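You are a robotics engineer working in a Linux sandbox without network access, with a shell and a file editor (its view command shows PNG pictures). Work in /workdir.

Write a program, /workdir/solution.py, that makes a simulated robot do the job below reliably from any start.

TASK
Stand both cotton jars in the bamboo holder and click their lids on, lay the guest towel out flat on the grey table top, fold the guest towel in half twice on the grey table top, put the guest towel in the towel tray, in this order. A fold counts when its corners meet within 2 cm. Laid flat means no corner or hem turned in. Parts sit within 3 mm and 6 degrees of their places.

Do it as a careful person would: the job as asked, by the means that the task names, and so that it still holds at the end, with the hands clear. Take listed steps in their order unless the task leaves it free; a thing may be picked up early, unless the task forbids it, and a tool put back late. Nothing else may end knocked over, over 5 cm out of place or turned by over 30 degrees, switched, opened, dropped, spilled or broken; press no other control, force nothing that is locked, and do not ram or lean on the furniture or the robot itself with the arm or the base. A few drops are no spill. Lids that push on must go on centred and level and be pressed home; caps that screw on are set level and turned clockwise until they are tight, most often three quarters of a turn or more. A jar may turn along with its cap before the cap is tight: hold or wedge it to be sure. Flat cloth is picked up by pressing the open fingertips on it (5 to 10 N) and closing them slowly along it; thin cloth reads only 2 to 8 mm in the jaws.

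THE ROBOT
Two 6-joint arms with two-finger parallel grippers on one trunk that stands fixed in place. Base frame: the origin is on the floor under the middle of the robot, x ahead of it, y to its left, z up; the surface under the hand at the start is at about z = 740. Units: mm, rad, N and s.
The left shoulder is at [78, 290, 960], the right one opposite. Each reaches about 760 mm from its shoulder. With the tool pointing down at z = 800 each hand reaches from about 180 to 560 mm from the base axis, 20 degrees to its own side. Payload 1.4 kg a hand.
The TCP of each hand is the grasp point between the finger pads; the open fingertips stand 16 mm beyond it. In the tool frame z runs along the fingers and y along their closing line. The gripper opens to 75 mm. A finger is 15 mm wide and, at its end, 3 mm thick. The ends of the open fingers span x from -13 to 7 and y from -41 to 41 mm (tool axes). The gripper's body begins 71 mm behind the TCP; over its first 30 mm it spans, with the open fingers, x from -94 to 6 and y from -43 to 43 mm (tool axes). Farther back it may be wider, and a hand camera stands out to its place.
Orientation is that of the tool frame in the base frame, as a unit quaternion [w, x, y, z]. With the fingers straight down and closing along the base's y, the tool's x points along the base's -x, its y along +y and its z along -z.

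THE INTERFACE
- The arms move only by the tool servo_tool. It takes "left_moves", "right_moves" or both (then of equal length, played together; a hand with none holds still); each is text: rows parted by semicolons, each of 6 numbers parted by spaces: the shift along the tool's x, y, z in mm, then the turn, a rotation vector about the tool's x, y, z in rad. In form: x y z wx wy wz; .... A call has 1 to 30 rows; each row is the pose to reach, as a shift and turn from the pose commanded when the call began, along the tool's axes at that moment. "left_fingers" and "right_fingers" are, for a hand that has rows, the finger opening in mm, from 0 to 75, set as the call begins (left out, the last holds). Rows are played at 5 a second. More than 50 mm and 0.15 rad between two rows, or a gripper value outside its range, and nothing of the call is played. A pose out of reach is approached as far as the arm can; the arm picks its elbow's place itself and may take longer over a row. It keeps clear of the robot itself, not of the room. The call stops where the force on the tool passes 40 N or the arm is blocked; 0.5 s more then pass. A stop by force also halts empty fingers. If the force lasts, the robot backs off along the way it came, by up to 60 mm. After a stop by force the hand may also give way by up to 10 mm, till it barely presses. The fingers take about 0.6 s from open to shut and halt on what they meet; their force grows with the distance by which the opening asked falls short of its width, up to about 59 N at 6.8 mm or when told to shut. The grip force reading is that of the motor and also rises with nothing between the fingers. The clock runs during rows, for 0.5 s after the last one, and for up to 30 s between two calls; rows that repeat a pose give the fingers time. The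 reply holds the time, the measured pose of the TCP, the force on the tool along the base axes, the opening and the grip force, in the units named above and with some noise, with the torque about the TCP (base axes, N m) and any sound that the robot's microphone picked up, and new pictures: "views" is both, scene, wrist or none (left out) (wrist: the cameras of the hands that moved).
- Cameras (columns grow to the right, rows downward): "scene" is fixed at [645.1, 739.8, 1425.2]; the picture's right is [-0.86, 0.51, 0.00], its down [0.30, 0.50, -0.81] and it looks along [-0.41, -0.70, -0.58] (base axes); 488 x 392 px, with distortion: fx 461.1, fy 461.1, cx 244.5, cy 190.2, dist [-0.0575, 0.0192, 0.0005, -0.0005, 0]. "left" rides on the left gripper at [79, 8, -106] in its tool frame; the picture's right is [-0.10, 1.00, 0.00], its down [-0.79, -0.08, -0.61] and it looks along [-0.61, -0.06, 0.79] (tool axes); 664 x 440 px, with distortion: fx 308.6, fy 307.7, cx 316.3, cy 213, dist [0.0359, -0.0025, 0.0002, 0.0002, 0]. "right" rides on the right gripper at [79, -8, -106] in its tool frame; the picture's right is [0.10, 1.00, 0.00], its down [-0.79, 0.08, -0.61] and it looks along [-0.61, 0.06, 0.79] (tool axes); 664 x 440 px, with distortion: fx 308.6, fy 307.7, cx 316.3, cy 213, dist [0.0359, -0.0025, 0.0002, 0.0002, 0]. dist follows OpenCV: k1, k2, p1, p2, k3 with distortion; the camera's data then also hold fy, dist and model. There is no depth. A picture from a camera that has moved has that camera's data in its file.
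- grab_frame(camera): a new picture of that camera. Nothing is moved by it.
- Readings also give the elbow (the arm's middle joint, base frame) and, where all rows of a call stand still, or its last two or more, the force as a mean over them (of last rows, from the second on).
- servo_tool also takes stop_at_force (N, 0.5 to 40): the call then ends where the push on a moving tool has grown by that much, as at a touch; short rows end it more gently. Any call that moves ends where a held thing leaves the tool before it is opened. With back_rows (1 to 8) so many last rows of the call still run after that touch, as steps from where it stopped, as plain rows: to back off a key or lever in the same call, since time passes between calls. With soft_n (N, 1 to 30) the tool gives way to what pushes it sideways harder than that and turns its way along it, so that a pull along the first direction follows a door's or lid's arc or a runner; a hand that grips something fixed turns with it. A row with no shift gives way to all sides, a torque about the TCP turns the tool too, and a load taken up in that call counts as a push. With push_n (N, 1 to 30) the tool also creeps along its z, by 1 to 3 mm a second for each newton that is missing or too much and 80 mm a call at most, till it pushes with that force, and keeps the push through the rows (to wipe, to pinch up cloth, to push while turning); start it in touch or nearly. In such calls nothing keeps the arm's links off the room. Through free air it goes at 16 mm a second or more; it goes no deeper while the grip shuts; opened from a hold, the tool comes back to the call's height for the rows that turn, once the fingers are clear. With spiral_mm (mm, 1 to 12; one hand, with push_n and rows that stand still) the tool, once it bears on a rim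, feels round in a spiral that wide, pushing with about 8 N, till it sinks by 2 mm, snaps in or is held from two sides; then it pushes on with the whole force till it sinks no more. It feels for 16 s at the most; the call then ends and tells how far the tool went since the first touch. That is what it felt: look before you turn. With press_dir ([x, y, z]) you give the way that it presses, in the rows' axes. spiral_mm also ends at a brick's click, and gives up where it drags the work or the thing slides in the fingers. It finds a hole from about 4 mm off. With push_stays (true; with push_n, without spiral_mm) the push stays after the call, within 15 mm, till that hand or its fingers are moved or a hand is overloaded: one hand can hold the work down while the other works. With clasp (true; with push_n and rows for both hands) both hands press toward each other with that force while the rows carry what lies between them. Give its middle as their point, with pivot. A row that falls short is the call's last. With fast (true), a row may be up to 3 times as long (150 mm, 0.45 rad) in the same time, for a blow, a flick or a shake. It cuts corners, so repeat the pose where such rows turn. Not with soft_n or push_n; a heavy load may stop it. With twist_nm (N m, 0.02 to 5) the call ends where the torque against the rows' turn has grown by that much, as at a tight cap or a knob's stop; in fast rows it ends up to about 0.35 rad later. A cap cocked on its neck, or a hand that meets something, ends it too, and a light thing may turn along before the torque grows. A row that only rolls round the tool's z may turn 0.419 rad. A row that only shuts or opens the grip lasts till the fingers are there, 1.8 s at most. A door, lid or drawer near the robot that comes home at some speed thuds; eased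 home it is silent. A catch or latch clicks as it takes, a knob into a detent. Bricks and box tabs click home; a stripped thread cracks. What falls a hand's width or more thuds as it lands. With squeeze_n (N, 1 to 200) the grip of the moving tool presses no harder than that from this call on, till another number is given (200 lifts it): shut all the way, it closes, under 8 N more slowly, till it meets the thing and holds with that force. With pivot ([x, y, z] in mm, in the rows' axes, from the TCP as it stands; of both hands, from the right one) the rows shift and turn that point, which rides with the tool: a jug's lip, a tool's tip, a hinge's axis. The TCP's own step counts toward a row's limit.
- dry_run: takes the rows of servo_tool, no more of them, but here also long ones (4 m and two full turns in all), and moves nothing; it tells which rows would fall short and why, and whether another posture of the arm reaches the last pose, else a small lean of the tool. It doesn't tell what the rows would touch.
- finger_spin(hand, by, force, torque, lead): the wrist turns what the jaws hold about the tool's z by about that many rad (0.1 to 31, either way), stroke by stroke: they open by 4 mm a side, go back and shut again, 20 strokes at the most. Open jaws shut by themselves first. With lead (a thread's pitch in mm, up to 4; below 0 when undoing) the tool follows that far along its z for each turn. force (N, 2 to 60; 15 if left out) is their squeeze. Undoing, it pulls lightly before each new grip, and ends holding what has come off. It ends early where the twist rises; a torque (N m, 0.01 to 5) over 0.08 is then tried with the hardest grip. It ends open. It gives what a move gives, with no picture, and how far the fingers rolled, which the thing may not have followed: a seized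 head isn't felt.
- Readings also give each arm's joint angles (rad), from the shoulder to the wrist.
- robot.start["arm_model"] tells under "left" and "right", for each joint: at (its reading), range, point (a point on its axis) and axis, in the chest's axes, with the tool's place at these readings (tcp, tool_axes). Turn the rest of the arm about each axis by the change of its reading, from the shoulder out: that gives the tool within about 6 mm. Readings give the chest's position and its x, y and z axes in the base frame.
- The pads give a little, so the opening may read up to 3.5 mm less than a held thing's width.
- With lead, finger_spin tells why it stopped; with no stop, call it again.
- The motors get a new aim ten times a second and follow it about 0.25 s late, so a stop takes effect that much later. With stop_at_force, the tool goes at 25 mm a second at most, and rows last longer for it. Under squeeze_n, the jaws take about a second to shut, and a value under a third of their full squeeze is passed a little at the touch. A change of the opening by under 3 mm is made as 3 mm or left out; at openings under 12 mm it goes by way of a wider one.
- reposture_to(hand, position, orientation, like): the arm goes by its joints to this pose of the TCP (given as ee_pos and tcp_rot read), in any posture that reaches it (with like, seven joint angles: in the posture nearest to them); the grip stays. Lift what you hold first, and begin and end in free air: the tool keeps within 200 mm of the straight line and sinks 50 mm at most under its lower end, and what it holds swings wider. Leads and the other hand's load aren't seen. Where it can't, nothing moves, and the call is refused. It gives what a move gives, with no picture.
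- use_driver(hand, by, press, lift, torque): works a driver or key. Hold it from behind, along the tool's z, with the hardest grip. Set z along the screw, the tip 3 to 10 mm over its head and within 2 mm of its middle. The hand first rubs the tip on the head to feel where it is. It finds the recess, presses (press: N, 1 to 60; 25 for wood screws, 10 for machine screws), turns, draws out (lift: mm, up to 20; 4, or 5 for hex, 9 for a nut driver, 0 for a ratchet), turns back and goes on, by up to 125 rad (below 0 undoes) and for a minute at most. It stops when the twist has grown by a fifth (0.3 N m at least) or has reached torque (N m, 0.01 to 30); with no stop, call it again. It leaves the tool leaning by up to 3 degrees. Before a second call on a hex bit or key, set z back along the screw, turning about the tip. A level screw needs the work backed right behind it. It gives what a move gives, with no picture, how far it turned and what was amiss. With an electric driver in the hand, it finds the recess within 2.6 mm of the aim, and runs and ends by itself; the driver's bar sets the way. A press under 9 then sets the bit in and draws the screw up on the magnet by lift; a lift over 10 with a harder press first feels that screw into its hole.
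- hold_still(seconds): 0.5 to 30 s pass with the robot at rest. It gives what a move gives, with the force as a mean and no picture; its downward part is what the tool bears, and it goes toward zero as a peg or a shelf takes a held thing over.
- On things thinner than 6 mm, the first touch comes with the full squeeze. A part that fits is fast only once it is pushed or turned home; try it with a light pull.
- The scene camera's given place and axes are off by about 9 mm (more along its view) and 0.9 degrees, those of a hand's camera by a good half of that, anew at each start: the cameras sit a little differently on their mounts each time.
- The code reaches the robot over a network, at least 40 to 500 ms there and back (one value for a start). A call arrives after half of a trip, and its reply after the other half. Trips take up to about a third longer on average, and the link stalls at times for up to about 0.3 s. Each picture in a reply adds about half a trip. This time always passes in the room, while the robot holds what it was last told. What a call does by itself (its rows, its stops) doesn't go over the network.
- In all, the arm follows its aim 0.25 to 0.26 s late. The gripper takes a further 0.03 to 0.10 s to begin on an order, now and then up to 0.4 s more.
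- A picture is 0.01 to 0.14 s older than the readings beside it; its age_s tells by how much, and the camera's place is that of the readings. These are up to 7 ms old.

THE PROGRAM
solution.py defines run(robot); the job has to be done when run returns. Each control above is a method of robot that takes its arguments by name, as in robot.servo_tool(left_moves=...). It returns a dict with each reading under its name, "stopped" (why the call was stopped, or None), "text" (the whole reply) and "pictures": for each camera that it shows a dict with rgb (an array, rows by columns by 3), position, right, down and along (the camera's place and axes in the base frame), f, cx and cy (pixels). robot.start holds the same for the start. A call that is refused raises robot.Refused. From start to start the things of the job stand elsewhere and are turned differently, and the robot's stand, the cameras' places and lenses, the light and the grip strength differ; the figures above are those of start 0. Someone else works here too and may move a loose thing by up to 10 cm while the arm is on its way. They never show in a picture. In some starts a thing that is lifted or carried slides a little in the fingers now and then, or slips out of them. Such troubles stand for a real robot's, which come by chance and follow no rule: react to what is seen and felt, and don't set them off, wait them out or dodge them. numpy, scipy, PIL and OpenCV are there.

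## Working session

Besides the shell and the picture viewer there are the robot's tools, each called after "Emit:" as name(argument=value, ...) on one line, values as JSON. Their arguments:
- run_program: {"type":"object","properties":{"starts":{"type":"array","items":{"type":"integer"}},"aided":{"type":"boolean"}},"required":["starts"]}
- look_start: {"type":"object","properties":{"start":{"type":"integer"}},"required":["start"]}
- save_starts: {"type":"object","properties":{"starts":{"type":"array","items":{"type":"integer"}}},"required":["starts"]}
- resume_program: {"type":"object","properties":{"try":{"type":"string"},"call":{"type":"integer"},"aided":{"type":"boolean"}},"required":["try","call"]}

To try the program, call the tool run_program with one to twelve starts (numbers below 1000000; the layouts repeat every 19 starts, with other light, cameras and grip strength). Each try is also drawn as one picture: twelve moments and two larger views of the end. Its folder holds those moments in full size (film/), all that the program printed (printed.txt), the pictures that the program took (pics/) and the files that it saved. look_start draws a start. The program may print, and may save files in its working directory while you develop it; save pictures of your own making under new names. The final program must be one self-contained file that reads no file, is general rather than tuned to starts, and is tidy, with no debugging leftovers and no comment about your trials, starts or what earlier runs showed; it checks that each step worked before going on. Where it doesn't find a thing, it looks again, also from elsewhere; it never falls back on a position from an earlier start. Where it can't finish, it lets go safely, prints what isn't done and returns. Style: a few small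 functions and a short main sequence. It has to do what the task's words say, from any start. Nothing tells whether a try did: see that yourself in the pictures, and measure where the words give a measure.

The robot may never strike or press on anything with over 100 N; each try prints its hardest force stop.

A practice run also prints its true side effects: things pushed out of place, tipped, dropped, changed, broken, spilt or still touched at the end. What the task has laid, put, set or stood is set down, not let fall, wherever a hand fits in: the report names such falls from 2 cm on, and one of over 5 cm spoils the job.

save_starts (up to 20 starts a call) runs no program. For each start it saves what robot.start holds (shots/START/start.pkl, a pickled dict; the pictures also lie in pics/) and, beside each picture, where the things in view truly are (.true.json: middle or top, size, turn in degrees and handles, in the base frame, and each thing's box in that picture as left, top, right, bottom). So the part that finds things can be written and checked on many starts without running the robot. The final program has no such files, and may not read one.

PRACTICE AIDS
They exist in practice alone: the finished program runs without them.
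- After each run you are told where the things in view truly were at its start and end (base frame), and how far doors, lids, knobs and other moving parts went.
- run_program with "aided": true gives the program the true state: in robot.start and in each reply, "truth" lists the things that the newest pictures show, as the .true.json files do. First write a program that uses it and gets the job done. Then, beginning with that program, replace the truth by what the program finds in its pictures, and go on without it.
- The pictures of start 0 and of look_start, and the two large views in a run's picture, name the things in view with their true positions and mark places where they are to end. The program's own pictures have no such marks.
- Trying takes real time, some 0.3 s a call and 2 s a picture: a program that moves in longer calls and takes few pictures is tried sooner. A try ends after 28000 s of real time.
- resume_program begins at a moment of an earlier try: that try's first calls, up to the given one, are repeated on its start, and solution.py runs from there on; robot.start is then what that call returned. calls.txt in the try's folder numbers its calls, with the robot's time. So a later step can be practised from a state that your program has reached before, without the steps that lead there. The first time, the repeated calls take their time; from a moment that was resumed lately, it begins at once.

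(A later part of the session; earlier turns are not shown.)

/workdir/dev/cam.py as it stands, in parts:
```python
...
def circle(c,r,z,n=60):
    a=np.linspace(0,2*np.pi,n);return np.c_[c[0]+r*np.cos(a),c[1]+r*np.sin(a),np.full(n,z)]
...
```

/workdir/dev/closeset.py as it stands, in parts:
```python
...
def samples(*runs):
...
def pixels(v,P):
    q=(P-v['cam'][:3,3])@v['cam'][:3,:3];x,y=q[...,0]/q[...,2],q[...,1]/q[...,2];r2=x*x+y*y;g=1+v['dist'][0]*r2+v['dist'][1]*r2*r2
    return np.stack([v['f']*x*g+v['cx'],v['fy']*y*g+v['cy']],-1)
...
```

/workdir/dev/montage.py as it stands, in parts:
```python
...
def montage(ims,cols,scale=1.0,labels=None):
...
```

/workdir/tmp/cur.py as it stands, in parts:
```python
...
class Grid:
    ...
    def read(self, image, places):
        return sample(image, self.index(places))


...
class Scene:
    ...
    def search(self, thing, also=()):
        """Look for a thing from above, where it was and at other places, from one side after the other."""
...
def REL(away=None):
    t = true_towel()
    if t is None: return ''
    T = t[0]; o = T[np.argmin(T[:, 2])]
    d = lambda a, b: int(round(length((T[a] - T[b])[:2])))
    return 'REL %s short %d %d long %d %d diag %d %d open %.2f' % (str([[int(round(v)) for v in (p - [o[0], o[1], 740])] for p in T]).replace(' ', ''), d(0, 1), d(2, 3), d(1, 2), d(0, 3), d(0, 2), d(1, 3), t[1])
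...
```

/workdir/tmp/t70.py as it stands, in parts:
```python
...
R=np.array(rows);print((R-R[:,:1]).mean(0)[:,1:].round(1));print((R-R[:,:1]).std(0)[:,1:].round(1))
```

```bash
cd /workdir; python3 tmp/t70.py 2>&1 | head -20; ls runs | tail -22 | tr '\n' ' '; for r in $(ls -d runs/08[6-9]*); do echo $r; grep -hE "^\[[0-9]+\] (before|lifted op|part|end|variant)" $r/dbg.txt | cut -c1-150; done
```

```text
77 [10, 16, -20]    [10, 16, -17]    [5, 9, -25]      [5, 9, -27]      [5, 10, -27]    
77 [4, 1, -15]      [4, 0, -19]      [2, -13, -28]    [1, -13, -30]    [2, -13, -30]   
79 [3, 5, 0]        [3, 5, -2]       [3, 9, 2]        [3, 8, -6]       [3, 9, -7]      
79 [3, 0, -6]       [3, 0, -6]       [-1, -12, -21]   [0, -11, -24]    [-1, -12, -25]  
80 [9, 8, -26]      [10, 9, -24]     [2, 3, -26]      [3, 4, -25]      [2, 4, -25]     
80 [3, 2, -10]      [3, 3, -9]       [4, -12, -23]    [3, -11, -24]    [3, -12, -23]   
81 [9, 6, -8]       [9, 6, -8]       [-3, -3, -25]    [-3, -3, -26]    [-2, -3, -25]   
81 [10, 15, 11]     [10, 13, 8]      [8, 12, -4]      [8, 12, -7]      [8, 12, -7]     
82 [2, 1, -22]      [2, 1, -23]      [-1, -2, -31]    [-1, -2, -30]    [-1, -2, -30]   
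82 [9, 3, -8]       [8, 3, -11]      [4, -15, -34]    [5, -14, -33]    [4, -14, -34]   
84 [7, 7, -8]       [6, 5, -10]      [1, -8, -24]     [0, -9, -25]     [1, -7, -24]    
86 [4, -12, -22]    [4, -12, -23]    [0, -22, -37]    [1, -23, -40]    [0, -23, -39]   
86 [5, 5, -12]      [6, 5, -13]      [-2, -5, -26]    [-3, -7, -27]    [-2, -6, -26]   
88 [5, 6, 1]        [5, 6, -2]       [1, 5, -11]      [2, 5, -12]      [3, 6, -12]     
91 [9, 7, -12]      [8, 7, -12]      [2, 0, -16]      [2, 0, -15]      [2, 1, -15]     
92 [12, 11, 10]     [12, 10, 7]      [12, 11, 6]      [13, 10, 3]      [12, 9, 3]      
95 [5, 1, -17]      [4, 0, -18]      [3, 1, -16]      [3, 1, -19]      [3, 1, -17]     
97 [3, 3, -5]       [4, 3, -7]       [0, 0, -13]      [1, 1, -14]      [0, 1, -18]     
97 [6, 5, -18]      [7, 6, -18]      [-2, -6, -27]    [-2, -5, -27]    [-1, -5, -26]   
[[[  0.    0.    0. ]
083_start65 083_start72 083_start73 083_start76 084_start28 085_start28 086_start28 087_start28 088_start28 089_start28 090_start77 090_start79 090_start80 090_start81 090_start82 090_start84 090_start86 090_start88 090_start91 090_start92 090_start95 090_start97 runs/086_start28
[0] variant {'way': [[(25, 110, 0.66), (80, 170, 0.66), (130, 215, 0.66), (190, 215, 0.66)], [(190, 200, 0.66), (150, 165, 0.66)], [(100, 140, 0.66), 
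[1] before op 75.2 z 260 end [198. 138.] [[-3,-1,3],[1,-3,8],[4,0,14],[-1,3,19]] max 7
[11] lifted op 9.2 z  28 end [164.  62.] [[-2,-1,3],[2,-3,8],[5,-1,14],[-4,4,20]] max 9
[12] part0  op 9.2 z 212 end [ 3. 62.] [[-13,-1,31],[-4,-4,38],[4,-8,42],[13,13,72]] max 30
[14] part1  op 9.2 z 160 end [37. 59.] [[-12,4,6],[4,-1,3],[14,-7,3],[-7,4,16]] max 29
[16] part2  op 9.2 z 106 end [122.  57.] [[-9,7,4],[6,-2,8],[12,-11,11],[-9,6,14]] max 27
[17] part3  op 9.2 z  13 end [173.  54.] [[-7,7,5],[6,-3,8],[11,-11,11],[-10,7,14]] max 28
[19] end    op 32.0 z  91 end [210.  54.] [[-7,7,5],[6,-3,8],[10,-11,11],[-9,7,14]] max 27
[22] before op 75.2 z 210 end [137. 115.] [[-7,7,5],[6,-2,8],[11,-11,11],[-9,7,14]] max 27
[31] lifted op 9.6 z  28 end [161.  61.] [[-6,7,5],[6,-2,9],[10,-11,11],[-9,7,15]] max 26
[32] part0  op 9.6 z 216 end [14. 71.] [[-27,-2,37],[-1,-2,44],[12,-9,48],[17,12,85]] max 47
[34] part1  op 9.6 z 163 end [32. 57.] [[-16,8,6],[3,-2,4],[15,-13,3],[-1,7,22]] max 37
[36] part2  op 9.6 z 111 end [114.  56.] [[-13,10,5],[6,-2,9],[16,-15,11],[-9,7,14]] max 37
[37] part3  op 9.6 z  15 end [173.  54.] [[-9,11,5],[7,-3,9],[14,-15,12],[-12,7,13]] max 34
[39] end    op 32.4 z  91 end [211.  54.] [[-10,11,5],[7,-2,9],[14,-16,11],[-11,7,13]] max 36
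[42] before op 75.2 z 210 end [150. 107.] [[-10,11,5],[7,-2,9],[14,-15,11],[-12,7,13]] max 36
[51] lifted op 10.4 z  31 end [158.  55.] [[-8,10,5],[7,-2,9],[12,-16,12],[-12,8,13]] max 35
[52] part0  op 10.4 z 216 end [23. 81.] [[-11,10,35],[-7,-5,44],[10,-14,58],[8,9,101]] max 32
[54] part1  op 10.4 z 165 end [27. 64.] [[-1,16,6],[3,-5,8],[7,-17,13],[-8,6,36]] max 34
[56] part2  op 10.4 z 108 end [104.  61.] [[4,18,6],[6,-3,11],[9,-18,14],[-19,4,12]] max 36
[57] part3  op 10.4 z  17 end [170.  55.] [[5,18,6],[6,-4,11],[7,-19,14],[-19,5,12]] max 37
[59] end    op 32.4 z  91 end [209.  56.] [[5,17,6],[6,-4,11],[8,-19,14],[-18,5,12]] max 36
runs/087_start28
[0] variant {'way': [[(25, 110, 0.66), (80, 170, 0.1), (130, 215, -0.4), (190, 215, -0.4)], [(190, 200, -0.4), (150, 165, 0.1)], [(100, 140, 0.66), (7
[1] before op 75.2 z 260 end [198. 138.] [[-3,-1,3],[1,-3,8],[4,0,14],[-1,3,19]] max 7
[11] lifted op 9.2 z  28 end [166.  60.] [[-2,-1,3],[1,-2,8],[4,-1,14],[-4,5,20]] max 10
[12] part0  op 8.8 z 155 end [29. 88.] [[-1,-2,3],[3,-3,8],[7,-2,13],[-10,6,18]] max 19
[14] part1  op 8.8 z 153 end [25. 90.] [[-1,-2,3],[3,-2,8],[7,-1,13],[-9,5,17]] max 17
[16] part2  op 8.8 z 105 end [42. 43.] [[-1,-2,3],[3,-2,8],[7,-2,14],[-9,5,18]] max 17
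[17] part3  op 8.8 z  21 end [93. 39.] [[0,-2,3],[3,-2,8],[7,-2,14],[-11,6,19]] max 20
[19] end    op 32.0 z  92 end [147.  32.] [[0,-1,3],[4,-2,8],[7,-3,14],[-10,6,17]] max 20
[22] before op 74.8 z 211 end [-18. 114.] [[1,-1,3],[4,2,8],[7,3,14],[-12,-4,17]] max 20
[31] lifted op 7.6 z  28 end [69. 71.] [[1,-1,3],[4,0,8],[7,3,14],[-12,-3,16]] max 20
[32] part0  op 7.2 z 216 end [-0. 83.] [[-6,-10,33],[1,-3,41],[3,10,53],[2,4,85]] max 22
[34] part1  op 7.2 z 165 end [-1. 71.] [[3,0,7],[14,-1,5],[-1,9,12],[-16,-7,29]] max 30
[36] part2  op 6.8 z 112 end [79. 70.] [[1,-4,3],[14,-4,5],[1,7,7],[-15,0,16]] max 29
[37] part3  op 6.8 z  13 end [153.  75.] [[0,-6,3],[13,-8,5],[8,5,7],[-20,9,6]] max 38
[39] end    op 32.0 z  88 end [184. 106.] [[0,-6,3],[12,-9,5],[8,5,7],[-20,10,7]] max 37
[42] before op 74.8 z 212 end [99. 95.] [[-1,-6,3],[10,-11,5],[9,3,7],[-18,14,7]] max 37
[51] lifted op 8.8 z  31 end [156.  73.] [[0,-6,3],[11,-14,5],[10,0,7],[-21,20,6]] max 46
[52] part0  op 8.0 z 215 end [  2. 113.] [[-5,-3,42],[-1,-13,48],[6,1,70],[-1,14,119]] max 27
[54] part1  op 8.0 z 167 end [12. 91.] [[3,-2,5],[21,-13,6],[2,1,12],[-26,13,47]] max 54
[56] part2  op 7.6 z 108 end [90. 88.] [[11,0,4],[25,-12,8],[7,3,9],[-43,8,3]] max 71
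[57] part3  op 7.6 z  15 end [167.  80.] [[11,-3,4],[20,-18,8],[7,0,9],[-38,21,3]] max 70
[59] end    op 31.6 z  92 end [202.  89.] [[11,-3,4],[20,-18,8],[7,0,9],[-38,21,3]] max 70
runs/088_start28
runs/089_start28
[29] before op 75.2 z 235 end [173. 156.] in tray [ 64. 459.] [[11,-7,3],[-3,-1,9],[15,8,13],[-23,-1,28]] max 39
[39] lifted op 10.0 z  30 end [161.  66.] in tray [ 59. 461.] [[10,-7,3],[-3,-1,9],[14,8,13],[-22,0,28]] max 37
[40] part0  op 10.0 z 114 end [102.  63.] in tray [ 60. 463.] [[10,-9,3],[-4,-2,9],[15,7,13],[-21,3,25]] max 36
[42] part1  op 10.0 z 113 end [109.  72.] in tray [ 87. 327.] [[10,-8,3],[-3,-2,9],[14,8,13],[-21,2,25]] max 36
[44] part2  op 10.0 z 115 end [118.  75.] in tray [109. 193.] [[11,-7,3],[-3,-2,9],[13,8,13],[-21,2,25]] max 35
[46] part3  op 9.6 z 113 end [109.  71.] in tray [124.  35.] [[11,-9,10],[-3,-2,15],[12,7,19],[-21,4,33]] max 35
[48] part4  op 9.6 z 115 end [109.  64.] in tray [113. -33.] [[11,-10,10],[-2,-2,15],[13,5,19],[-22,7,31]] max 38
[50] part5  op 9.6 z 115 end [110.  57.] in tray [ 80. -55.] [[10,-12,10],[-3,-2,15],[14,4,19],[-21,10,31]] max 38
[52] part6  op 8.8 z  29 end [166.  54.] in tray [ 76. -57.] [[12,-12,10],[-1,-3,15],[12,5,18],[-24,10,30]] max 42
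[55] end    op 32.0 z 109 end [202.  54.] in tray [ 76. -57.] [[11,-12,10],[-1,-3,15],[13,5,19],[-23,10,31]] max 41
```

```bash
cd /workdir; cat > tmp/t71.py <<'EOF'
import sys,glob,re,json,numpy as np
def rel(l): return np.array(json.loads(re.search(r'REL (\[\[.*?\]\])',l).group(1)),float)
for d in sorted(glob.glob('/workdir/runs/090*')):
    try: L=open(d+'/dbg.txt').read().split('\n')
    except OSError: continue
    st=None;S={}
    for l in L:
        t=l.split('] ',1)[-1]
        if t.startswith(('FOLD1','FOLD2','TRAY')): st=t[:5]
        if t.startswith('ROUND'): st=None
        if t.startswith('lifted'): lif=t.split('[[')[0]
        if t.startswith('over'): ov=t.split()[1],t.split()[-1]
        if t.startswith('swung'): sw=t.split()[1]
        if t.startswith('leans'): le=t.split(' REL')[0][6:].replace(' ','')
        if t.startswith('CORNER'): ax=np.array(json.loads('[['+t.split('[[')[1]))
        if t.startswith(('leans','swung','down')) and 'REL' in l: S[t[:4]]=rel(l)
        if st and t.startswith('box') and st!='FOLD1':
            P=rel(l)
            if st=='FOLD2':
                a=P[:,2].argmin();order=[a,a^1,[3,2,1,0][a^1],[3,2,1,0][a]];ax0=ax;S={'F2':P};l2=lif
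            else:
                S['end']=P;r=[]
                for k,A in (('F2',ax0),('end',ax)):
                    Q=S[k][order];r.append(np.c_[-(Q-Q[0])[:,:2]@A.T,Q[:,2]])
                D=(r[1]-r[0])[1:,:2].round().astype(int)
                print(d[-2:],int(d[-2:])%19,'F2',l2[7:],ov,'L4',r[0][3].round().astype(int),'|',lif[7:],sw,'du',D[:,0],'dv',D[:,1],'turn %.0f'%np.degrees(np.angle(complex(*ax[0])/complex(*ax0[0]))))
            st=None
EOF
python3 tmp/t71.py
```

```text
77 1 F2 right tilt 7 rest -0 op 4.5  ('4.5', '1') L4 [-20 -20  39] | right tilt 13 rest 1 op 8.2  7.8 du [-5 -6 -8] dv [ 2  2 22] turn -119
77 1 F2 right tilt 7 rest 1 op 4.5  ('4.5', '0') L4 [-15  -1  20] | right tilt 11 rest 1 op 8.2  7.8 du [ -2 -15 -15] dv [ 0  3 10] turn -120
79 3 F2 right tilt 7 rest -1 op 4.8  ('4.8', '0') L4 [ 0  2 20] | right tilt 13 rest -0 op 9.0  8.1 du [ 1  4 -7] dv [-4 -6  4] turn -133
79 3 F2 right tilt 7 rest -1 op 4.8  ('4.8', '0') L4 [ -6 -16  24] | right tilt 11 rest 0 op 12.0  8.7 du [ -3 -12 -19] dv [-6 -8 -5] turn -124
80 4 F2 right tilt 7 rest 2 op 4.5  ('4.5', '0') L4 [-26 -24  42] | right tilt 11 rest 2 op 11.7  8.1 du [-7 -4  1] dv [ 2  2 10] turn -82
80 4 F2 right tilt 7 rest 2 op 4.8  ('4.5', '0') L4 [-10 -13  33] | right tilt 11 rest 4 op 12.0  9.9 du [  0 -14 -12] dv [-5 -3  3] turn -76
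81 5 F2 right tilt 14 rest 1 op 5.0  ('4.7', '17') L4 [-8 -6 20] | right tilt 11 rest 2 op 9.4  8.6 du [-10 -10 -16] dv [ 1  0 12] turn -74
81 5 F2 right tilt 14 rest 2 op 5.8  ('5.4', '24') L4 [11 -8 19] | right tilt 11 rest 2 op 8.6  8.3 du [ -2  -3 -18] dv [-3 -7  4] turn -63
82 6 F2 right tilt 14 rest 2 op 5.3  ('5.0', '24') L4 [-22   6  21] | right tilt 11 rest 1 op 17.6  13.4 du [-3 -3 -7] dv [ 1 -1 10] turn -79
82 6 F2 left tilt 25 rest 2 op 4.5  ('4.5', '24') L4 [-8  3 20] | right tilt 11 rest 1 op 10.9  8.4 du [ -5 -16 -26] dv [-2  1 11] turn -89
84 8 F2 right tilt 7 rest -0 op 5.4  ('5.0', '0') L4 [-8 -4 24] | right tilt 13 rest 1 op 11.5  7.6 du [ -6 -14 -16] dv [-1  4 12] turn -131
86 10 F2 right tilt 14 rest 3 op 4.0  ('3.6', '12') L4 [-22  -7  21] | right tilt 11 rest 1 op 12.4  9.2 du [ -4 -11 -17] dv [-3 -2 11] turn -70
86 10 F2 right tilt 14 rest 1 op 4.4  ('4.4', '12') L4 [-12 -11  28] | right tilt 11 rest -1 op 10.4  9.2 du [ -7 -11 -13] dv [1 2 5] turn -80
88 12 F2 right tilt 14 rest 2 op 5.9  ('5.5', '17') L4 [ 1 -5 21] | right tilt 11 rest 2 op 8.1  7.8 du [ -3   0 -13] dv [-1 -4  2] turn -64
91 15 F2 right tilt 14 rest 2 op 4.7  ('4.7', '12') L4 [-12  -8  28] | right tilt 11 rest 1 op 17.9  9.4 du [-7 -6 -3] dv [-1 -3  4] turn -84
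92 16 F2 right tilt 9 rest 2 op 5.5  ('5.1', '11') L4 [ 10 -13  22] | right tilt 11 rest 2 op 9.0  7.0 du [ 0 -2 -7] dv [-3  2  7] turn -80
95 0 F2 right tilt 7 rest 3 op 5.3  ('4.6', '0') L4 [-17   3  18] | right tilt 11 rest 3 op 10.4  8.8 du [-2  0  0] dv [-1  0  6] turn -72
97 2 F2 right tilt 7 rest 1 op 4.4  ('4.4', '0') L4 [-5  3 21] | right tilt 11 rest 1 op 8.2  7.6 du [ -3  -2 -12] dv [-2 -2  3] turn -75
97 2 F2 right tilt 7 rest 1 op 4.6  ('4.4', '5') L4 [-18  -8  23] | right tilt 11 rest 1 op 9.9  8.2 du [ -7 -10  -8] dv [ 2 -1  7] turn -76
```

```bash
cd /workdir; cat > tmp/t72.py <<'EOF'
import sys;sys.path.insert(0,'/workdir/dev')
from closeset import *
S=[s for s in samples('090') if s['state']==sys.argv[1]];print(len(S));ims=[];lab=[]
for s in S[int(sys.argv[2]):int(sys.argv[3])]:
    v=s['views'][0];T=s['true']
    P=np.array([np.r_[s['place']+[55,55]@s['axes'],760]])
    px=pixels(v,P);c=px.mean(0);k=1.6;half=110;M=np.array([[k,0,k*(half-c[0])],[0,k,k*(half-c[1])]],float)
    im=cv2.warpAffine(v['rgb'][...,::-1].copy(),M,(int(2*half*k),)*2,flags=cv2.INTER_CUBIC)
    for p,col in zip(pixels(v,T),[(0,0,255),(0,165,255),(0,255,255),(255,0,255)]): cv2.circle(im,tuple((M@np.r_[p,1]).round().astype(int).tolist()),2,col,-1)
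    ims.append(im);lab.append('%s:%d'%(s['run'][-2:],s['call']))
cv2.imwrite('/workdir/tmp/v.png',lg.montage(ims,5,1,lab))
EOF
python3 tmp/t72.py FOLD2 0 20
```

```text
20
```

View /workdir/tmp/v.png

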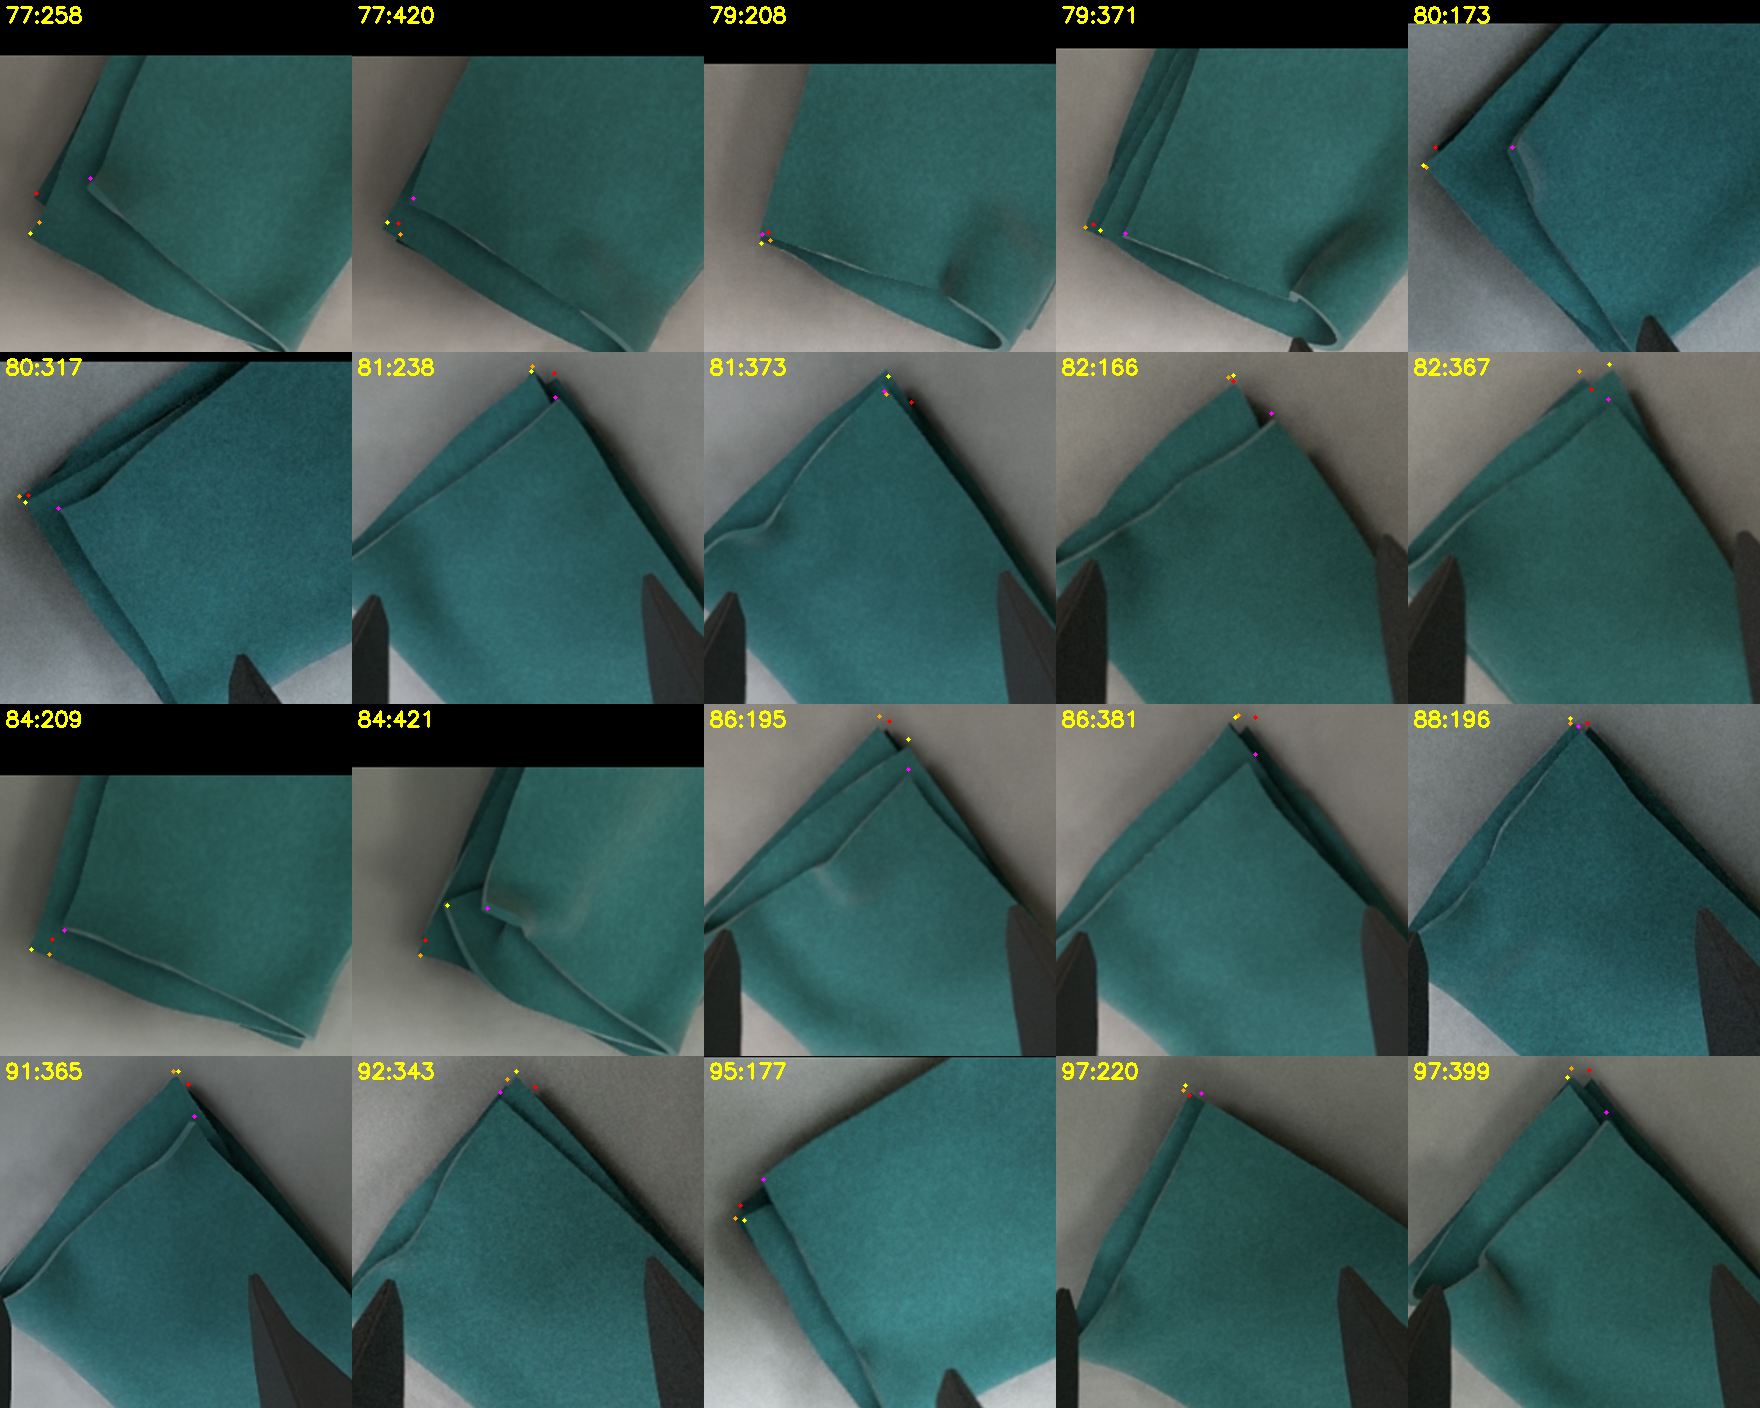

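```bash
cd /workdir; for r in $(ls -d runs/0[4-8]*); do v=$(grep -h -m1 "variant" $r/dbg.txt 2>/dev/null | cut -c5-230); [ -n "$v" ] && echo "$(basename $r) $v"; done | awk '{k=substr($0,index($0,$2)); if(!(k in s)){s[k]=1; print}}' | cut -c1-200 | head -70
```

```text
040_start14 variant {'arm': 0, 'end': 0, 'x': 70, 'bite': (31, 47, 0.28), 'shift': -11, 'up': [(25, 100), (40, 230)], 'slide': 140, 'short': 22, 'down': [[(170, 190), (110, 140), (55, 85)], [(20, 50),
041_start14 variant {'arm': 0, 'end': 0, 'x': 70, 'bite': (31, 47, 0.28), 'shift': -11, 'bite4': (42, 66, 0.25), 'x4': 60, 'up': [(25, 100), (40, 230)], 'slide': 85, 'short': 22, 'down': [[(170, 190),
042_start14 variant {'f2': 6, 'f4': 7, 'arm': 0, 'end': 0, 'x': 70, 'bite': (31, 45, 0.22), 'shift': -11, 'bite4': (42, 66, 0.25), 'x4': 60, 'up': [(25, 100), (40, 230)], 'slide': 85, 'short': 22, 'do
043_start14 variant {'x4': 45, 'bite': 52, 'ops': [70, 57, 44, 32, 22], 'rise': 14, 'most': 0.55, 'force': 10, 'lift': [(0, 0, 1), (8, 35, 1), (40, 100, 1), (100, 175, 0), (145, 225, 0), (150, 270, 0)
047_start14 variant {'x': 95, 'bite': (48, [66, 54, 42, 30, 0], 0.55), 'way': [(0, 0), (5, 30), (25, 70), (70, 125), (85, 160)]}
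050_start14 variant {'x': 75, 'bite': (45, [62, 49, 36, 23, 0], 0.5), 'way': [(125, 250), (120, 195), (45, 140), (-30, 60), (-75, 22)]}
052_start20 variant 40
052_start23 variant 70
053_start28 variant {'a': 52, 'b': 60, 'ws': [75, 55, 35, 0], 'F': 9, 'way': [(125, 215), (120, 160), (55, 115), (-10, 60), (-55, 25)]}
054_start28 variant {'a': 52, 'b': 60, 'ws': [75, 55, 35, 0], 'F': 9, 'way': [(125, 215), (120, 160), (55, 115), (-10, 70), (-55, 48)]}
055_start28 variant {'a': 52, 'b': 60, 'ws': [75, 55, 35, 0], 'F': 9, 'way': [(125, 215), (120, 160), (55, 115), (-10, 70), (-55, 55)], 'roll': 0.6, 'then': [(0, -25)]}
056_start28 variant {'a': 52, 'b': 60, 'ws': [75, 55, 35, 0], 'F': 9, 'way': [(125, 215), (120, 160), (55, 115), (-10, 70), (-70, 50)], 'then': [(25, -28)]}
057_start28 variant {'back': 10, 'inset': 10, 'F': 10, 'rest': 2}
059_start28 variant {'PACKET_PINCH': (55, 38), 'PACKET_OPENINGS': [75, 55, 35, 0], 'CLOTH_SQUEEZE': 40}
060_start28 variant {'PACKET_PINCH': (50, 60), 'PACKET_OPENINGS': [58, 38, 0], 'CLOTH_SQUEEZE': 10}
061_start28 variant {'PACKET_PINCH': (50, 38), 'PACKET_OPENINGS': [58, 38, 0], 'CLOTH_SQUEEZE': 10}
062_start28 variant {'PACKET_PINCH': (58, 60), 'PACKET_OPENINGS': [75, 55, 35, 0], 'CLOTH_SQUEEZE': 10}
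063_start28 variant {'a': 100, 'b': 75, 'ws': [75, 55, 35, 0], 'F': 10, 'way': [(0, 130), (0, 32)]}
064_start28 variant {'a': 55, 'b': 75, 'ws': [75, 55, 35, 0], 'F': 10, 'way': [(70, 185), (65, 130), (0, 60), (0, 32)]}
065_start28 variant {'PACKET_PINCH': (55, 38), 'PACKET_OPENINGS': [75, 55, 35, 0], 'PACKET_FORCE': 20}
066_start28 variant {'PACKET_PINCH': (50, 60), 'PACKET_OPENINGS': [58, 38, 0], 'PACKET_FORCE': 20}
067_start28 variant {'PACKET_PINCH': (58, 60), 'PACKET_OPENINGS': [75, 55, 35, 0], 'PACKET_FORCE': 20}
068_start28 variant {}
069_start28 variant {'TRAY_LEAN': 0.9, 'TRAY_WAY': [(140, 215, -0.3), (135, 160, -0.3), (70, 115, 0), (5, 75, 0.3), (-30, 62, 0.9), (-33, 24, 0.9)]}
070_start28 variant {'TRAY_LEAN': 0.9, 'TRAY_WAY': [(140, 215, -0.3), (135, 160, -0.3), (70, 115, 0), (5, 75, 0.3), (-30, 62, 0.9), (-33, 24, 0.9)], 'keep': 0.2, 'shift': 0.3}
072_start28 variant {'LEAN2': 0.7}
073_start28 variant {'LEAN2': 0.0}
075_start28 variant {'spins': (0, 3.141592653589793)}
076_start28 variant {'spins': (1.5707963267948966, -1.5707963267948966), 'deep': 58}
077_start28 variant {'SECOND': Fold(inset=45, top=230, draw=140, stages=[[(192, 190), (132, 140)], [(77, 85)], [(46, 50), (26, 24)]]), 'CLOSE': <function CLOSE2 at 0x7fa64920d9e0>}
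078_start28 variant {'SECOND': Fold(inset=45, top=230, draw=140, stages=[[(192, 190), (132, 140)], [(77, 85)], [(46, 50), (26, 24)]]), 'CLOSE': <function CLOSE2 at 0x7f6609cc5b20>}
081_start28 variant {'rise': 12.5, 'F': 8, 'n': 3}
082_start28 variant {'rise': 12.5, 'F': 8, 'n': 3, 'deep': 58, 'ws': [75, 60, 46, 33, 22, 0], 'way': [(-97, 205, 0), (-93, 168, 0), (-45, 125, 0.2), (10, 72, 0.5), (45, 30, 0.6), (50, 9, 0.6)]}
083_start36 variant (18, 10)
083_start41 variant (19, 6)
083_start45 variant (15, 14)
085_start28 variant {'snaps': (1,)}
086_start28 variant {'way': [[(25, 110, 0.66), (80, 170, 0.66), (130, 215, 0.66), (190, 215, 0.66)], [(190, 200, 0.66), (150, 165, 0.66)], [(100, 140, 0.66), (70, 110, 0.66)], [(25, 50, 0.66), (0, 12,
087_start28 variant {'way': [[(25, 110, 0.66), (80, 170, 0.1), (130, 215, -0.4), (190, 215, -0.4)], [(190, 200, -0.4), (150, 165, 0.1)], [(100, 140, 0.66), (70, 110, 0.66)], [(25, 50, 0.66), (0, 12, 0
```

```bash
cd /workdir; cat >> tmp/t70.py <<'EOF'
print('----')
def sp(P): return np.linalg.norm(P[:,:,None,:2]-P[:,None,:,:2],axis=-1).max((1,2))
for s in (0,4,7,10):
  for x in (0,6,10,14,18,22):
    add=np.zeros((4,3));add[:,0]=[0,s,x-s,x]
    a,b=sp(R[:,0]+add),sp(R[:,4]+add)
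    print(s,x,'F2<=20',(a<=20).sum(),'tray<=20',(b<=20).sum(),'both',((a<=20)&(b<=20)).sum(),'tray<=17',(b<=17).sum(),np.sort(b).round().astype(int))
print(R[:,0].mean(0).round(1),R[:,0].std(0).round(1),R[:,4].mean(0).round(1),R[:,4].std(0).round(1))
EOF
python3 tmp/t70.py | sed -n '/----/,$p'; python3 dev/lay2.py 090 2>&1 | grep -i "F1\|FOLD1" | head -30
```

```text
----
0 0 F2<=20 11 tray<=20 6 both 5 tray<=17 1 [16 17 19 19 19 20 24 26 26 26 27 27 32 33 34 34 38 40 41]
0 6 F2<=20 10 tray<=20 5 both 3 tray<=17 2 [16 16 19 19 19 20 21 21 22 23 24 26 28 28 32 32 34 36 38]
0 10 F2<=20 11 tray<=20 7 both 5 tray<=17 1 [16 18 18 19 19 19 19 20 23 24 24 25 26 26 31 32 32 32 38]
0 14 F2<=20 6 tray<=20 4 both 2 tray<=17 2 [14 16 17 19 20 22 22 23 23 23 24 24 26 27 27 29 32 32 38]
0 18 F2<=20 3 tray<=20 5 both 2 tray<=17 1 [11 17 18 19 19 20 23 23 23 24 25 26 26 27 27 31 32 32 38]
0 22 F2<=20 1 tray<=20 4 both 1 tray<=17 2 [11 17 19 19 20 22 22 23 23 23 24 26 30 31 31 32 32 35 38]
4 0 F2<=20 6 tray<=20 3 both 3 tray<=17 0 [19 19 19 20 21 23 28 28 29 30 31 31 33 34 37 37 38 44 45]
4 6 F2<=20 12 tray<=20 6 both 5 tray<=17 4 [15 15 16 17 17 19 22 23 24 24 25 25 28 28 32 32 34 38 39]
4 10 F2<=20 14 tray<=20 7 both 6 tray<=17 4 [12 15 16 16 18 19 20 20 21 21 22 23 26 28 28 28 34 34 36]
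4 14 F2<=20 15 tray<=20 9 both 8 tray<=17 3 [12 16 16 18 18 19 19 19 20 21 23 24 24 25 28 28 31 32 34]
4 18 F2<=20 7 tray<=20 6 both 2 tray<=17 5 [14 15 16 16 16 20 21 22 22 23 23 23 23 27 27 28 28 29 34]
4 22 F2<=20 4 tray<=20 7 both 2 tray<=17 3 [11 15 16 18 19 19 20 21 22 23 23 25 26 27 27 28 28 31 34]
7 0 F2<=20 4 tray<=20 0 both 0 tray<=17 0 [21 21 22 23 24 26 30 31 32 33 34 34 35 37 39 40 41 47 48]
7 6 F2<=20 9 tray<=20 4 both 3 tray<=17 2 [16 17 18 18 20 21 25 25 27 27 28 28 30 31 34 34 35 41 42]
7 10 F2<=20 12 tray<=20 5 both 4 tray<=17 4 [13 14 14 16 18 21 21 22 23 23 24 24 27 27 31 31 31 37 38]
7 14 F2<=20 15 tray<=20 7 both 7 tray<=17 4 [10 13 16 17 17 19 20 20 21 21 21 21 24 26 27 28 31 33 35]
7 18 F2<=20 14 tray<=20 8 both 8 tray<=17 4 [13 13 13 17 17 17 20 20 20 21 22 23 24 25 26 26 30 31 31]
7 22 F2<=20 6 tray<=20 7 both 3 tray<=17 5 [13 13 14 16 16 17 20 21 21 22 23 24 26 26 26 26 28 28 31]
10 0 F2<=20 2 tray<=20 0 both 0 tray<=17 0 [24 25 25 26 27 28 33 34 35 36 36 37 38 39 42 43 43 50 51]
10 6 F2<=20 4 tray<=20 2 both 2 tray<=17 0 [19 19 21 21 23 24 28 28 29 30 31 31 33 34 37 37 38 44 45]
10 10 F2<=20 8 tray<=20 4 both 3 tray<=17 2 [15 16 17 19 21 24 24 24 26 26 27 27 30 30 33 33 34 40 41]
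10 14 F2<=20 12 tray<=20 4 both 4 tray<=17 4 [13 14 15 16 20 21 21 22 22 23 23 24 26 26 29 30 30 36 38]
10 18 F2<=20 14 tray<=20 10 both 10 tray<=17 4 [12 12 16 17 17 18 18 19 20 20 22 23 24 24 27 27 28 32 34]
10 22 F2<=20 10 tray<=20 8 both 6 tray<=17 6 [12 13 14 15 16 16 18 19 20 21 22 23 23 24 26 26 28 29 30]
[[ 0.   0.   3.1]
 [ 6.2 -3.2  8.5]
 [ 4.7 -1.6 14.4]
 [-9.8 -6.7 24.4]] [[ 0.   0.   0.2]
 [ 3.   3.1  0.8]
 [ 5.9  5.5  1.5]
 [10.   8.1  6.6]] [[  0.    0.    9.4]
 [  2.3  -4.5  15.2]
 [ -2.3  -2.8  20.6]
 [-21.3   0.6  28.1]] [[ 0.   0.   1.1]
 [ 3.4  2.6  1.1]
 [ 9.3  7.   2. ]
 [10.   9.4  5.1]]
090_77       @263 F1 rest(-10,  7) lift(  8, -6) FOLD2 (-10,  8, 8) (-16,  8,16) ( 21, 19,39) max 37 d  36 right tilt 7 rest -0 op 4.5  (60, [(90, 118, 0.5), (125, 66, 0.66), (118, 28, 0.66)])
090_77       @425 F1 rest( -4,  4) lift( 17, -1) FOLD2 ( -4,  4, 7) ( -1, -4,13) ( 15,  1,20) max 18 d  16 right tilt 7 rest 1 op 4.5  (60, [(90, 118, 0.5), (125, 66, 0.66), (118, 28, 0.66)])
090_79       @214 F1 rest( -3,  3) lift( 14, -5) FOLD2 ( -2,  3, 8) ( -5, -1,14) ( -1, -2,20) max  5 d   4 right tilt 7 rest -1 op 4.8  (75, [(90, 118, 0.5), (122, 66, 0.66), (138, 28, 0.66)])
090_79       @377 F1 rest( -1, -3) lift( 17, -2) FOLD2 ( -3, -3, 9) (  0,  5,15) (  5, 16,24) max 20 d   5 right tilt 7 rest -1 op 4.8  (75, [(90, 118, 0.5), (122, 66, 0.66), (138, 28, 0.66)])
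090_80       @177 F1 rest( -9,  4) lift( 11, -6) FOLD2 ( -9,  4, 8) ( -8,  3,18) ( 27, 23,42) max 40 d  34 right tilt 7 rest 2 op 4.5  (60, [(90, 118, 0.5), (125, 66, 0.66), (118, 28, 0.66)])
090_80       @322 F1 rest( -3, -1) lift( 17, -1) FOLD2 ( -3, -2, 9) ( -2,  2,15) ( 10, 13,33) max 20 d  11 right tilt 7 rest 2 op 4.8  (60, [(90, 118, 0.5), (125, 66, 0.66), (118, 28, 0.66)])
090_81       @244 F1 rest( -8,  7) lift( 20, -3) FOLD2 ( -9,  6, 8) ( -7,  8,14) (  8,  7,20) max 17 d  14 right tilt 14 rest 1 op 5.0  (75, [(90, 118, 0.5), (122, 66, 0.66), (138, 28, 0.66)])
090_81       @378 F1 rest(-11,  6) lift( 17, -5) FOLD2 ( -9,  9, 7) (-15,  5,12) (-10,  9,19) max 15 d   4 right tilt 14 rest 2 op 5.8  (75, [(90, 118, 0.5), (122, 66, 0.66), (138, 28, 0.66)])
090_82       @171 F1 rest( -1,  1) lift( 14, -4) FOLD2 ( -2,  1, 9) ( -1, -1,14) ( 22, -7,21) max 25 d  22 right tilt 14 rest 2 op 5.3  (60, [(90, 118, 0.5), (112, 66, 0.66), (122, 28, 0.66)])
090_82       @372 F1 rest( -9,  0) lift( 17, -5) FOLD2 ( -9,  1, 8) ( -3,-12,12) (  8, -4,20) max 17 d  11 left tilt 25 rest 2 op 4.5  (60, [(90, 118, 0.5), (112, 66, 0.66), (122, 28, 0.66)])
090_84       @214 F1 rest( -6,  1) lift( 12, -1) FOLD2 ( -6,  2, 8) ( -8, -7,13) (  8,  4,24) max 19 d  16 right tilt 7 rest -0 op 5.4  (60, [(90, 118, 0.5), (112, 66, 0.66), (122, 28, 0.66)])
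090_84       @426 F1 rest( -7,  1) lift( 12, -1) FOLD2 ( -7,  1,10) ( 20,  3,21) ( 26, 17,51) max 37 d   6 right tilt 7 rest -0 op 5.6  (60, [(90, 118, 0.5), (112, 66, 0.66), (122, 28, 0.66)])
090_86       @200 F1 rest( -2,  1) lift( 17,  4) FOLD2 ( -4,  2, 9) ( 12,  0,14) ( 21,  8,21) max 25 d   9 right tilt 14 rest 3 op 4.0  (60, [(90, 118, 0.5), (125, 66, 0.66), (118, 28, 0.66)])
090_86       @386 F1 rest( -6,  5) lift( 12,  4) FOLD2 ( -6,  5,10) ( -6,  7,16) ( 12, 11,28) max 18 d  17 right tilt 14 rest 1 op 4.4  (60, [(90, 118, 0.5), (125, 66, 0.66), (118, 28, 0.66)])
090_88       @202 F1 rest( -4,  6) lift( 19,  0) FOLD2 ( -5,  6, 8) ( -6,  5,14) ( -1,  5,21) max  7 d   4 right tilt 14 rest 2 op 5.9  (75, [(90, 118, 0.5), (122, 66, 0.66), (138, 28, 0.66)])
090_91       @370 F1 rest( -7,  0) lift( 17, -4) FOLD2 ( -9,  2, 9) ( -7,  1,15) ( 12,  8,28) max 21 d  18 right tilt 14 rest 2 op 4.7  (75, [(90, 118, 0.5), (122, 66, 0.66), (138, 28, 0.66)])
090_92       @348 F1 rest(-11,  6) lift( 16, -8) FOLD2 (-11,  8, 8) (-11,  3,13) ( -8, 14,22) max 16 d   2 right tilt 9 rest 2 op 5.5  (60, [(90, 118, 0.5), (112, 66, 0.66), (122, 28, 0.66)])
090_95       @182 F1 rest( -4,  3) lift( 15,  1) FOLD2 ( -5,  3, 9) ( -1,  7,15) ( 17, -3,18) max 22 d  17 right tilt 7 rest 3 op 5.3  (60, [(90, 118, 0.5), (112, 66, 0.66), (122, 28, 0.66)])
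090_97       @227 F1 rest( -3, -1) lift( 18, -3) FOLD2 ( -3,  0, 9) ( -3, -2,14) (  5, -3,21) max  8 d   7 right tilt 7 rest 1 op 4.4  (60, [(90, 118, 0.5), (125, 66, 0.66), (118, 28, 0.66)])
090_97       @405 F1 rest( -6,  7) lift( 19, -1) FOLD2 ( -6,  6,10) ( -4, 10,16) ( 18,  7,23) max 24 d  22 right tilt 7 rest 1 op 4.6  (60, [(90, 118, 0.5), (125, 66, 0.66), (118, 28, 0.66)])
```

```bash
cd /workdir; grep -h "box\|over\|lifted" runs/077_start28/dbg.txt runs/078_start28/dbg.txt | cut -c1-220; ls runs/077_start28 runs/078_start28 | tr '\n' ' '; grep -l "'x': [0-9]*" runs/03*/dbg.txt runs/02*/dbg.txt 2>/dev/null | while read f; do echo $f $(grep -m1 variant $f | cut -c1-150); done
```

```text
[2] box [[496.0, 135.0], [496.0, -304.0], [336.0, 135.0], [336.0, -304.0]] [439.4 159.9] fill 0.86 REL [[5,-410,6],[3,-413,17],[3,-16,21],[0,0,4]] short 4 16 long 397 410 diag 394 413 open 0.52
[4] box [[492.0, 132.0], [494.0, -300.0], [335.0, 132.0], [337.0, -300.0]] [431.9 156.7] fill 0.87 REL [[5,-410,6],[3,-413,17],[3,-16,21],[0,0,4]] short 4 16 long 397 410 diag 394 413 open 0.52
[14] lifted right tilt 0 rest -3 op 7.6 [[493,-259,746],[491,-262,757],[488,79,755],[484,104,745]] 0.44 r[417,-23,771]
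[27] lifted right tilt 0 rest -3 op 8.0 [[493,-246,746],[491,-249,757],[482,77,752],[481,112,744]] 0.43 r[416,-11,773]
[40] lifted right tilt 0 rest -1 op 8.0 [[490,-235,746],[488,-238,756],[469,87,750],[475,129,745]] 0.42 r[416,3,771]
[7] box [[487.0, 179.0], [496.0, -259.0], [330.0, 175.0], [339.0, -262.0]] [438.1 157.2] fill 0.88 REL [[10,-416,6],[8,-419,17],[4,-15,19],[0,0,4]] short 4 16 long 404 416 diag 401 419 open 0.53
[17] lifted right tilt 9 rest 1 op 4.4 [[481,-218,774],[480,-231,773],[486,149,759],[482,163,744]] 0.49 r[443,-221,765]
[24] over 4.4 [[501,20,772],[502,8,772],[492,57,751],[484,69,744]] 0.28 r[460,18,763] lean 11
[28] box [[495.0, 69.0], [541.0, -143.0], [336.0, 35.0], [382.0, -178.0]] [217.3 162.9] fill 0.93 REL [[9,-33,22],[8,0,19],[9,-12,10],[0,0,3]] short 33 15 long 12 34 diag 21 8 open 0.28
[38] lifted right tilt 0 rest 4 op 7.6 [[490,15,763],[494,48,756],[491,48,750],[483,60,744]] 0.25 r[456,-95,772]
[51] lifted right tilt 0 rest 5 op 12.4 [[489,13,761],[488,45,755],[485,44,750],[478,59,744]] 0.24 r[453,-87,774]
[51] STEP lifted 12.4 REL [[11,-46,21],[10,-14,15],[7,-15,10],[0,0,4]] short 32 17 long 3 47 diag 31 17 open 0.24
[53] STEP over 12.4 REL [[12,-105,33],[21,-78,12],[18,-74,8],[0,0,5]] short 28 76 long 6 106 diag 31 81 open 0.20 [[489,-316,773],[498,-289,752],[494,-285,748],[477,-210,745]] 0.2 r[432,-447,785]
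[62] box [[508.0, -508.0], [342.0, -480.0], [539.0, -323.0], [373.0, -294.0]] [188.2 168.6] fill 0.75 REL [[-2,7,47],[-4,28,11],[0,0,3],[-31,86,5]] short 21 91 long 28 84 diag 7 64 open 0.19
runs/077_start28: calls.txt dbg.txt film film.png log.pkl pics printed.txt solution.py state.pkl top_002.png top_004.png  runs/078_start28: calls.txt dbg.txt film film.png log.pkl pics printed.txt solution.py state.pkl top_007.png top_028.png top_062.png runs/030_start9/dbg.txt [0] variant {'x': 20, 'd': 42, 'op': 58, 'roll': 0.2, 'short': 40, 'h': 30, 'top': 120, 'sq': 12}
runs/031_start9/dbg.txt [0] variant {'x': 45, 'd': 28, 'op': 44, 'roll': 0.28, 'short': 28, 'h': 30, 'top': 120, 'sq': 12}
runs/032_start9/dbg.txt [0] variant {'x': 45, 'd': 60, 'op': 75, 'roll': 0.15, 'short': 55, 'h': 30, 'top': 120, 'sq': 12}
runs/033_start9/dbg.txt [0] variant {'x': 20, 'd': 42, 'op': 58, 'roll': 0.2, 'short': 40, 'h': 30, 'top': 120, 'sq': 12}
runs/034_start9/dbg.txt [0] variant {'x': 45, 'd': 28, 'op': 44, 'roll': 0.28, 'short': 28, 'h': 30, 'top': 120, 'sq': 12}
runs/027_start9/dbg.txt [0] variant {'d': 42, 'op': 60, 'roll': 0.12, 'x': 510, 'short': 45}
runs/029_start9/dbg.txt [0] variant {'x': 45, 'd': 60, 'op': 75, 'roll': 0.15, 'short': 55, 'h': 30, 'top': 120, 'sq': 12}
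```

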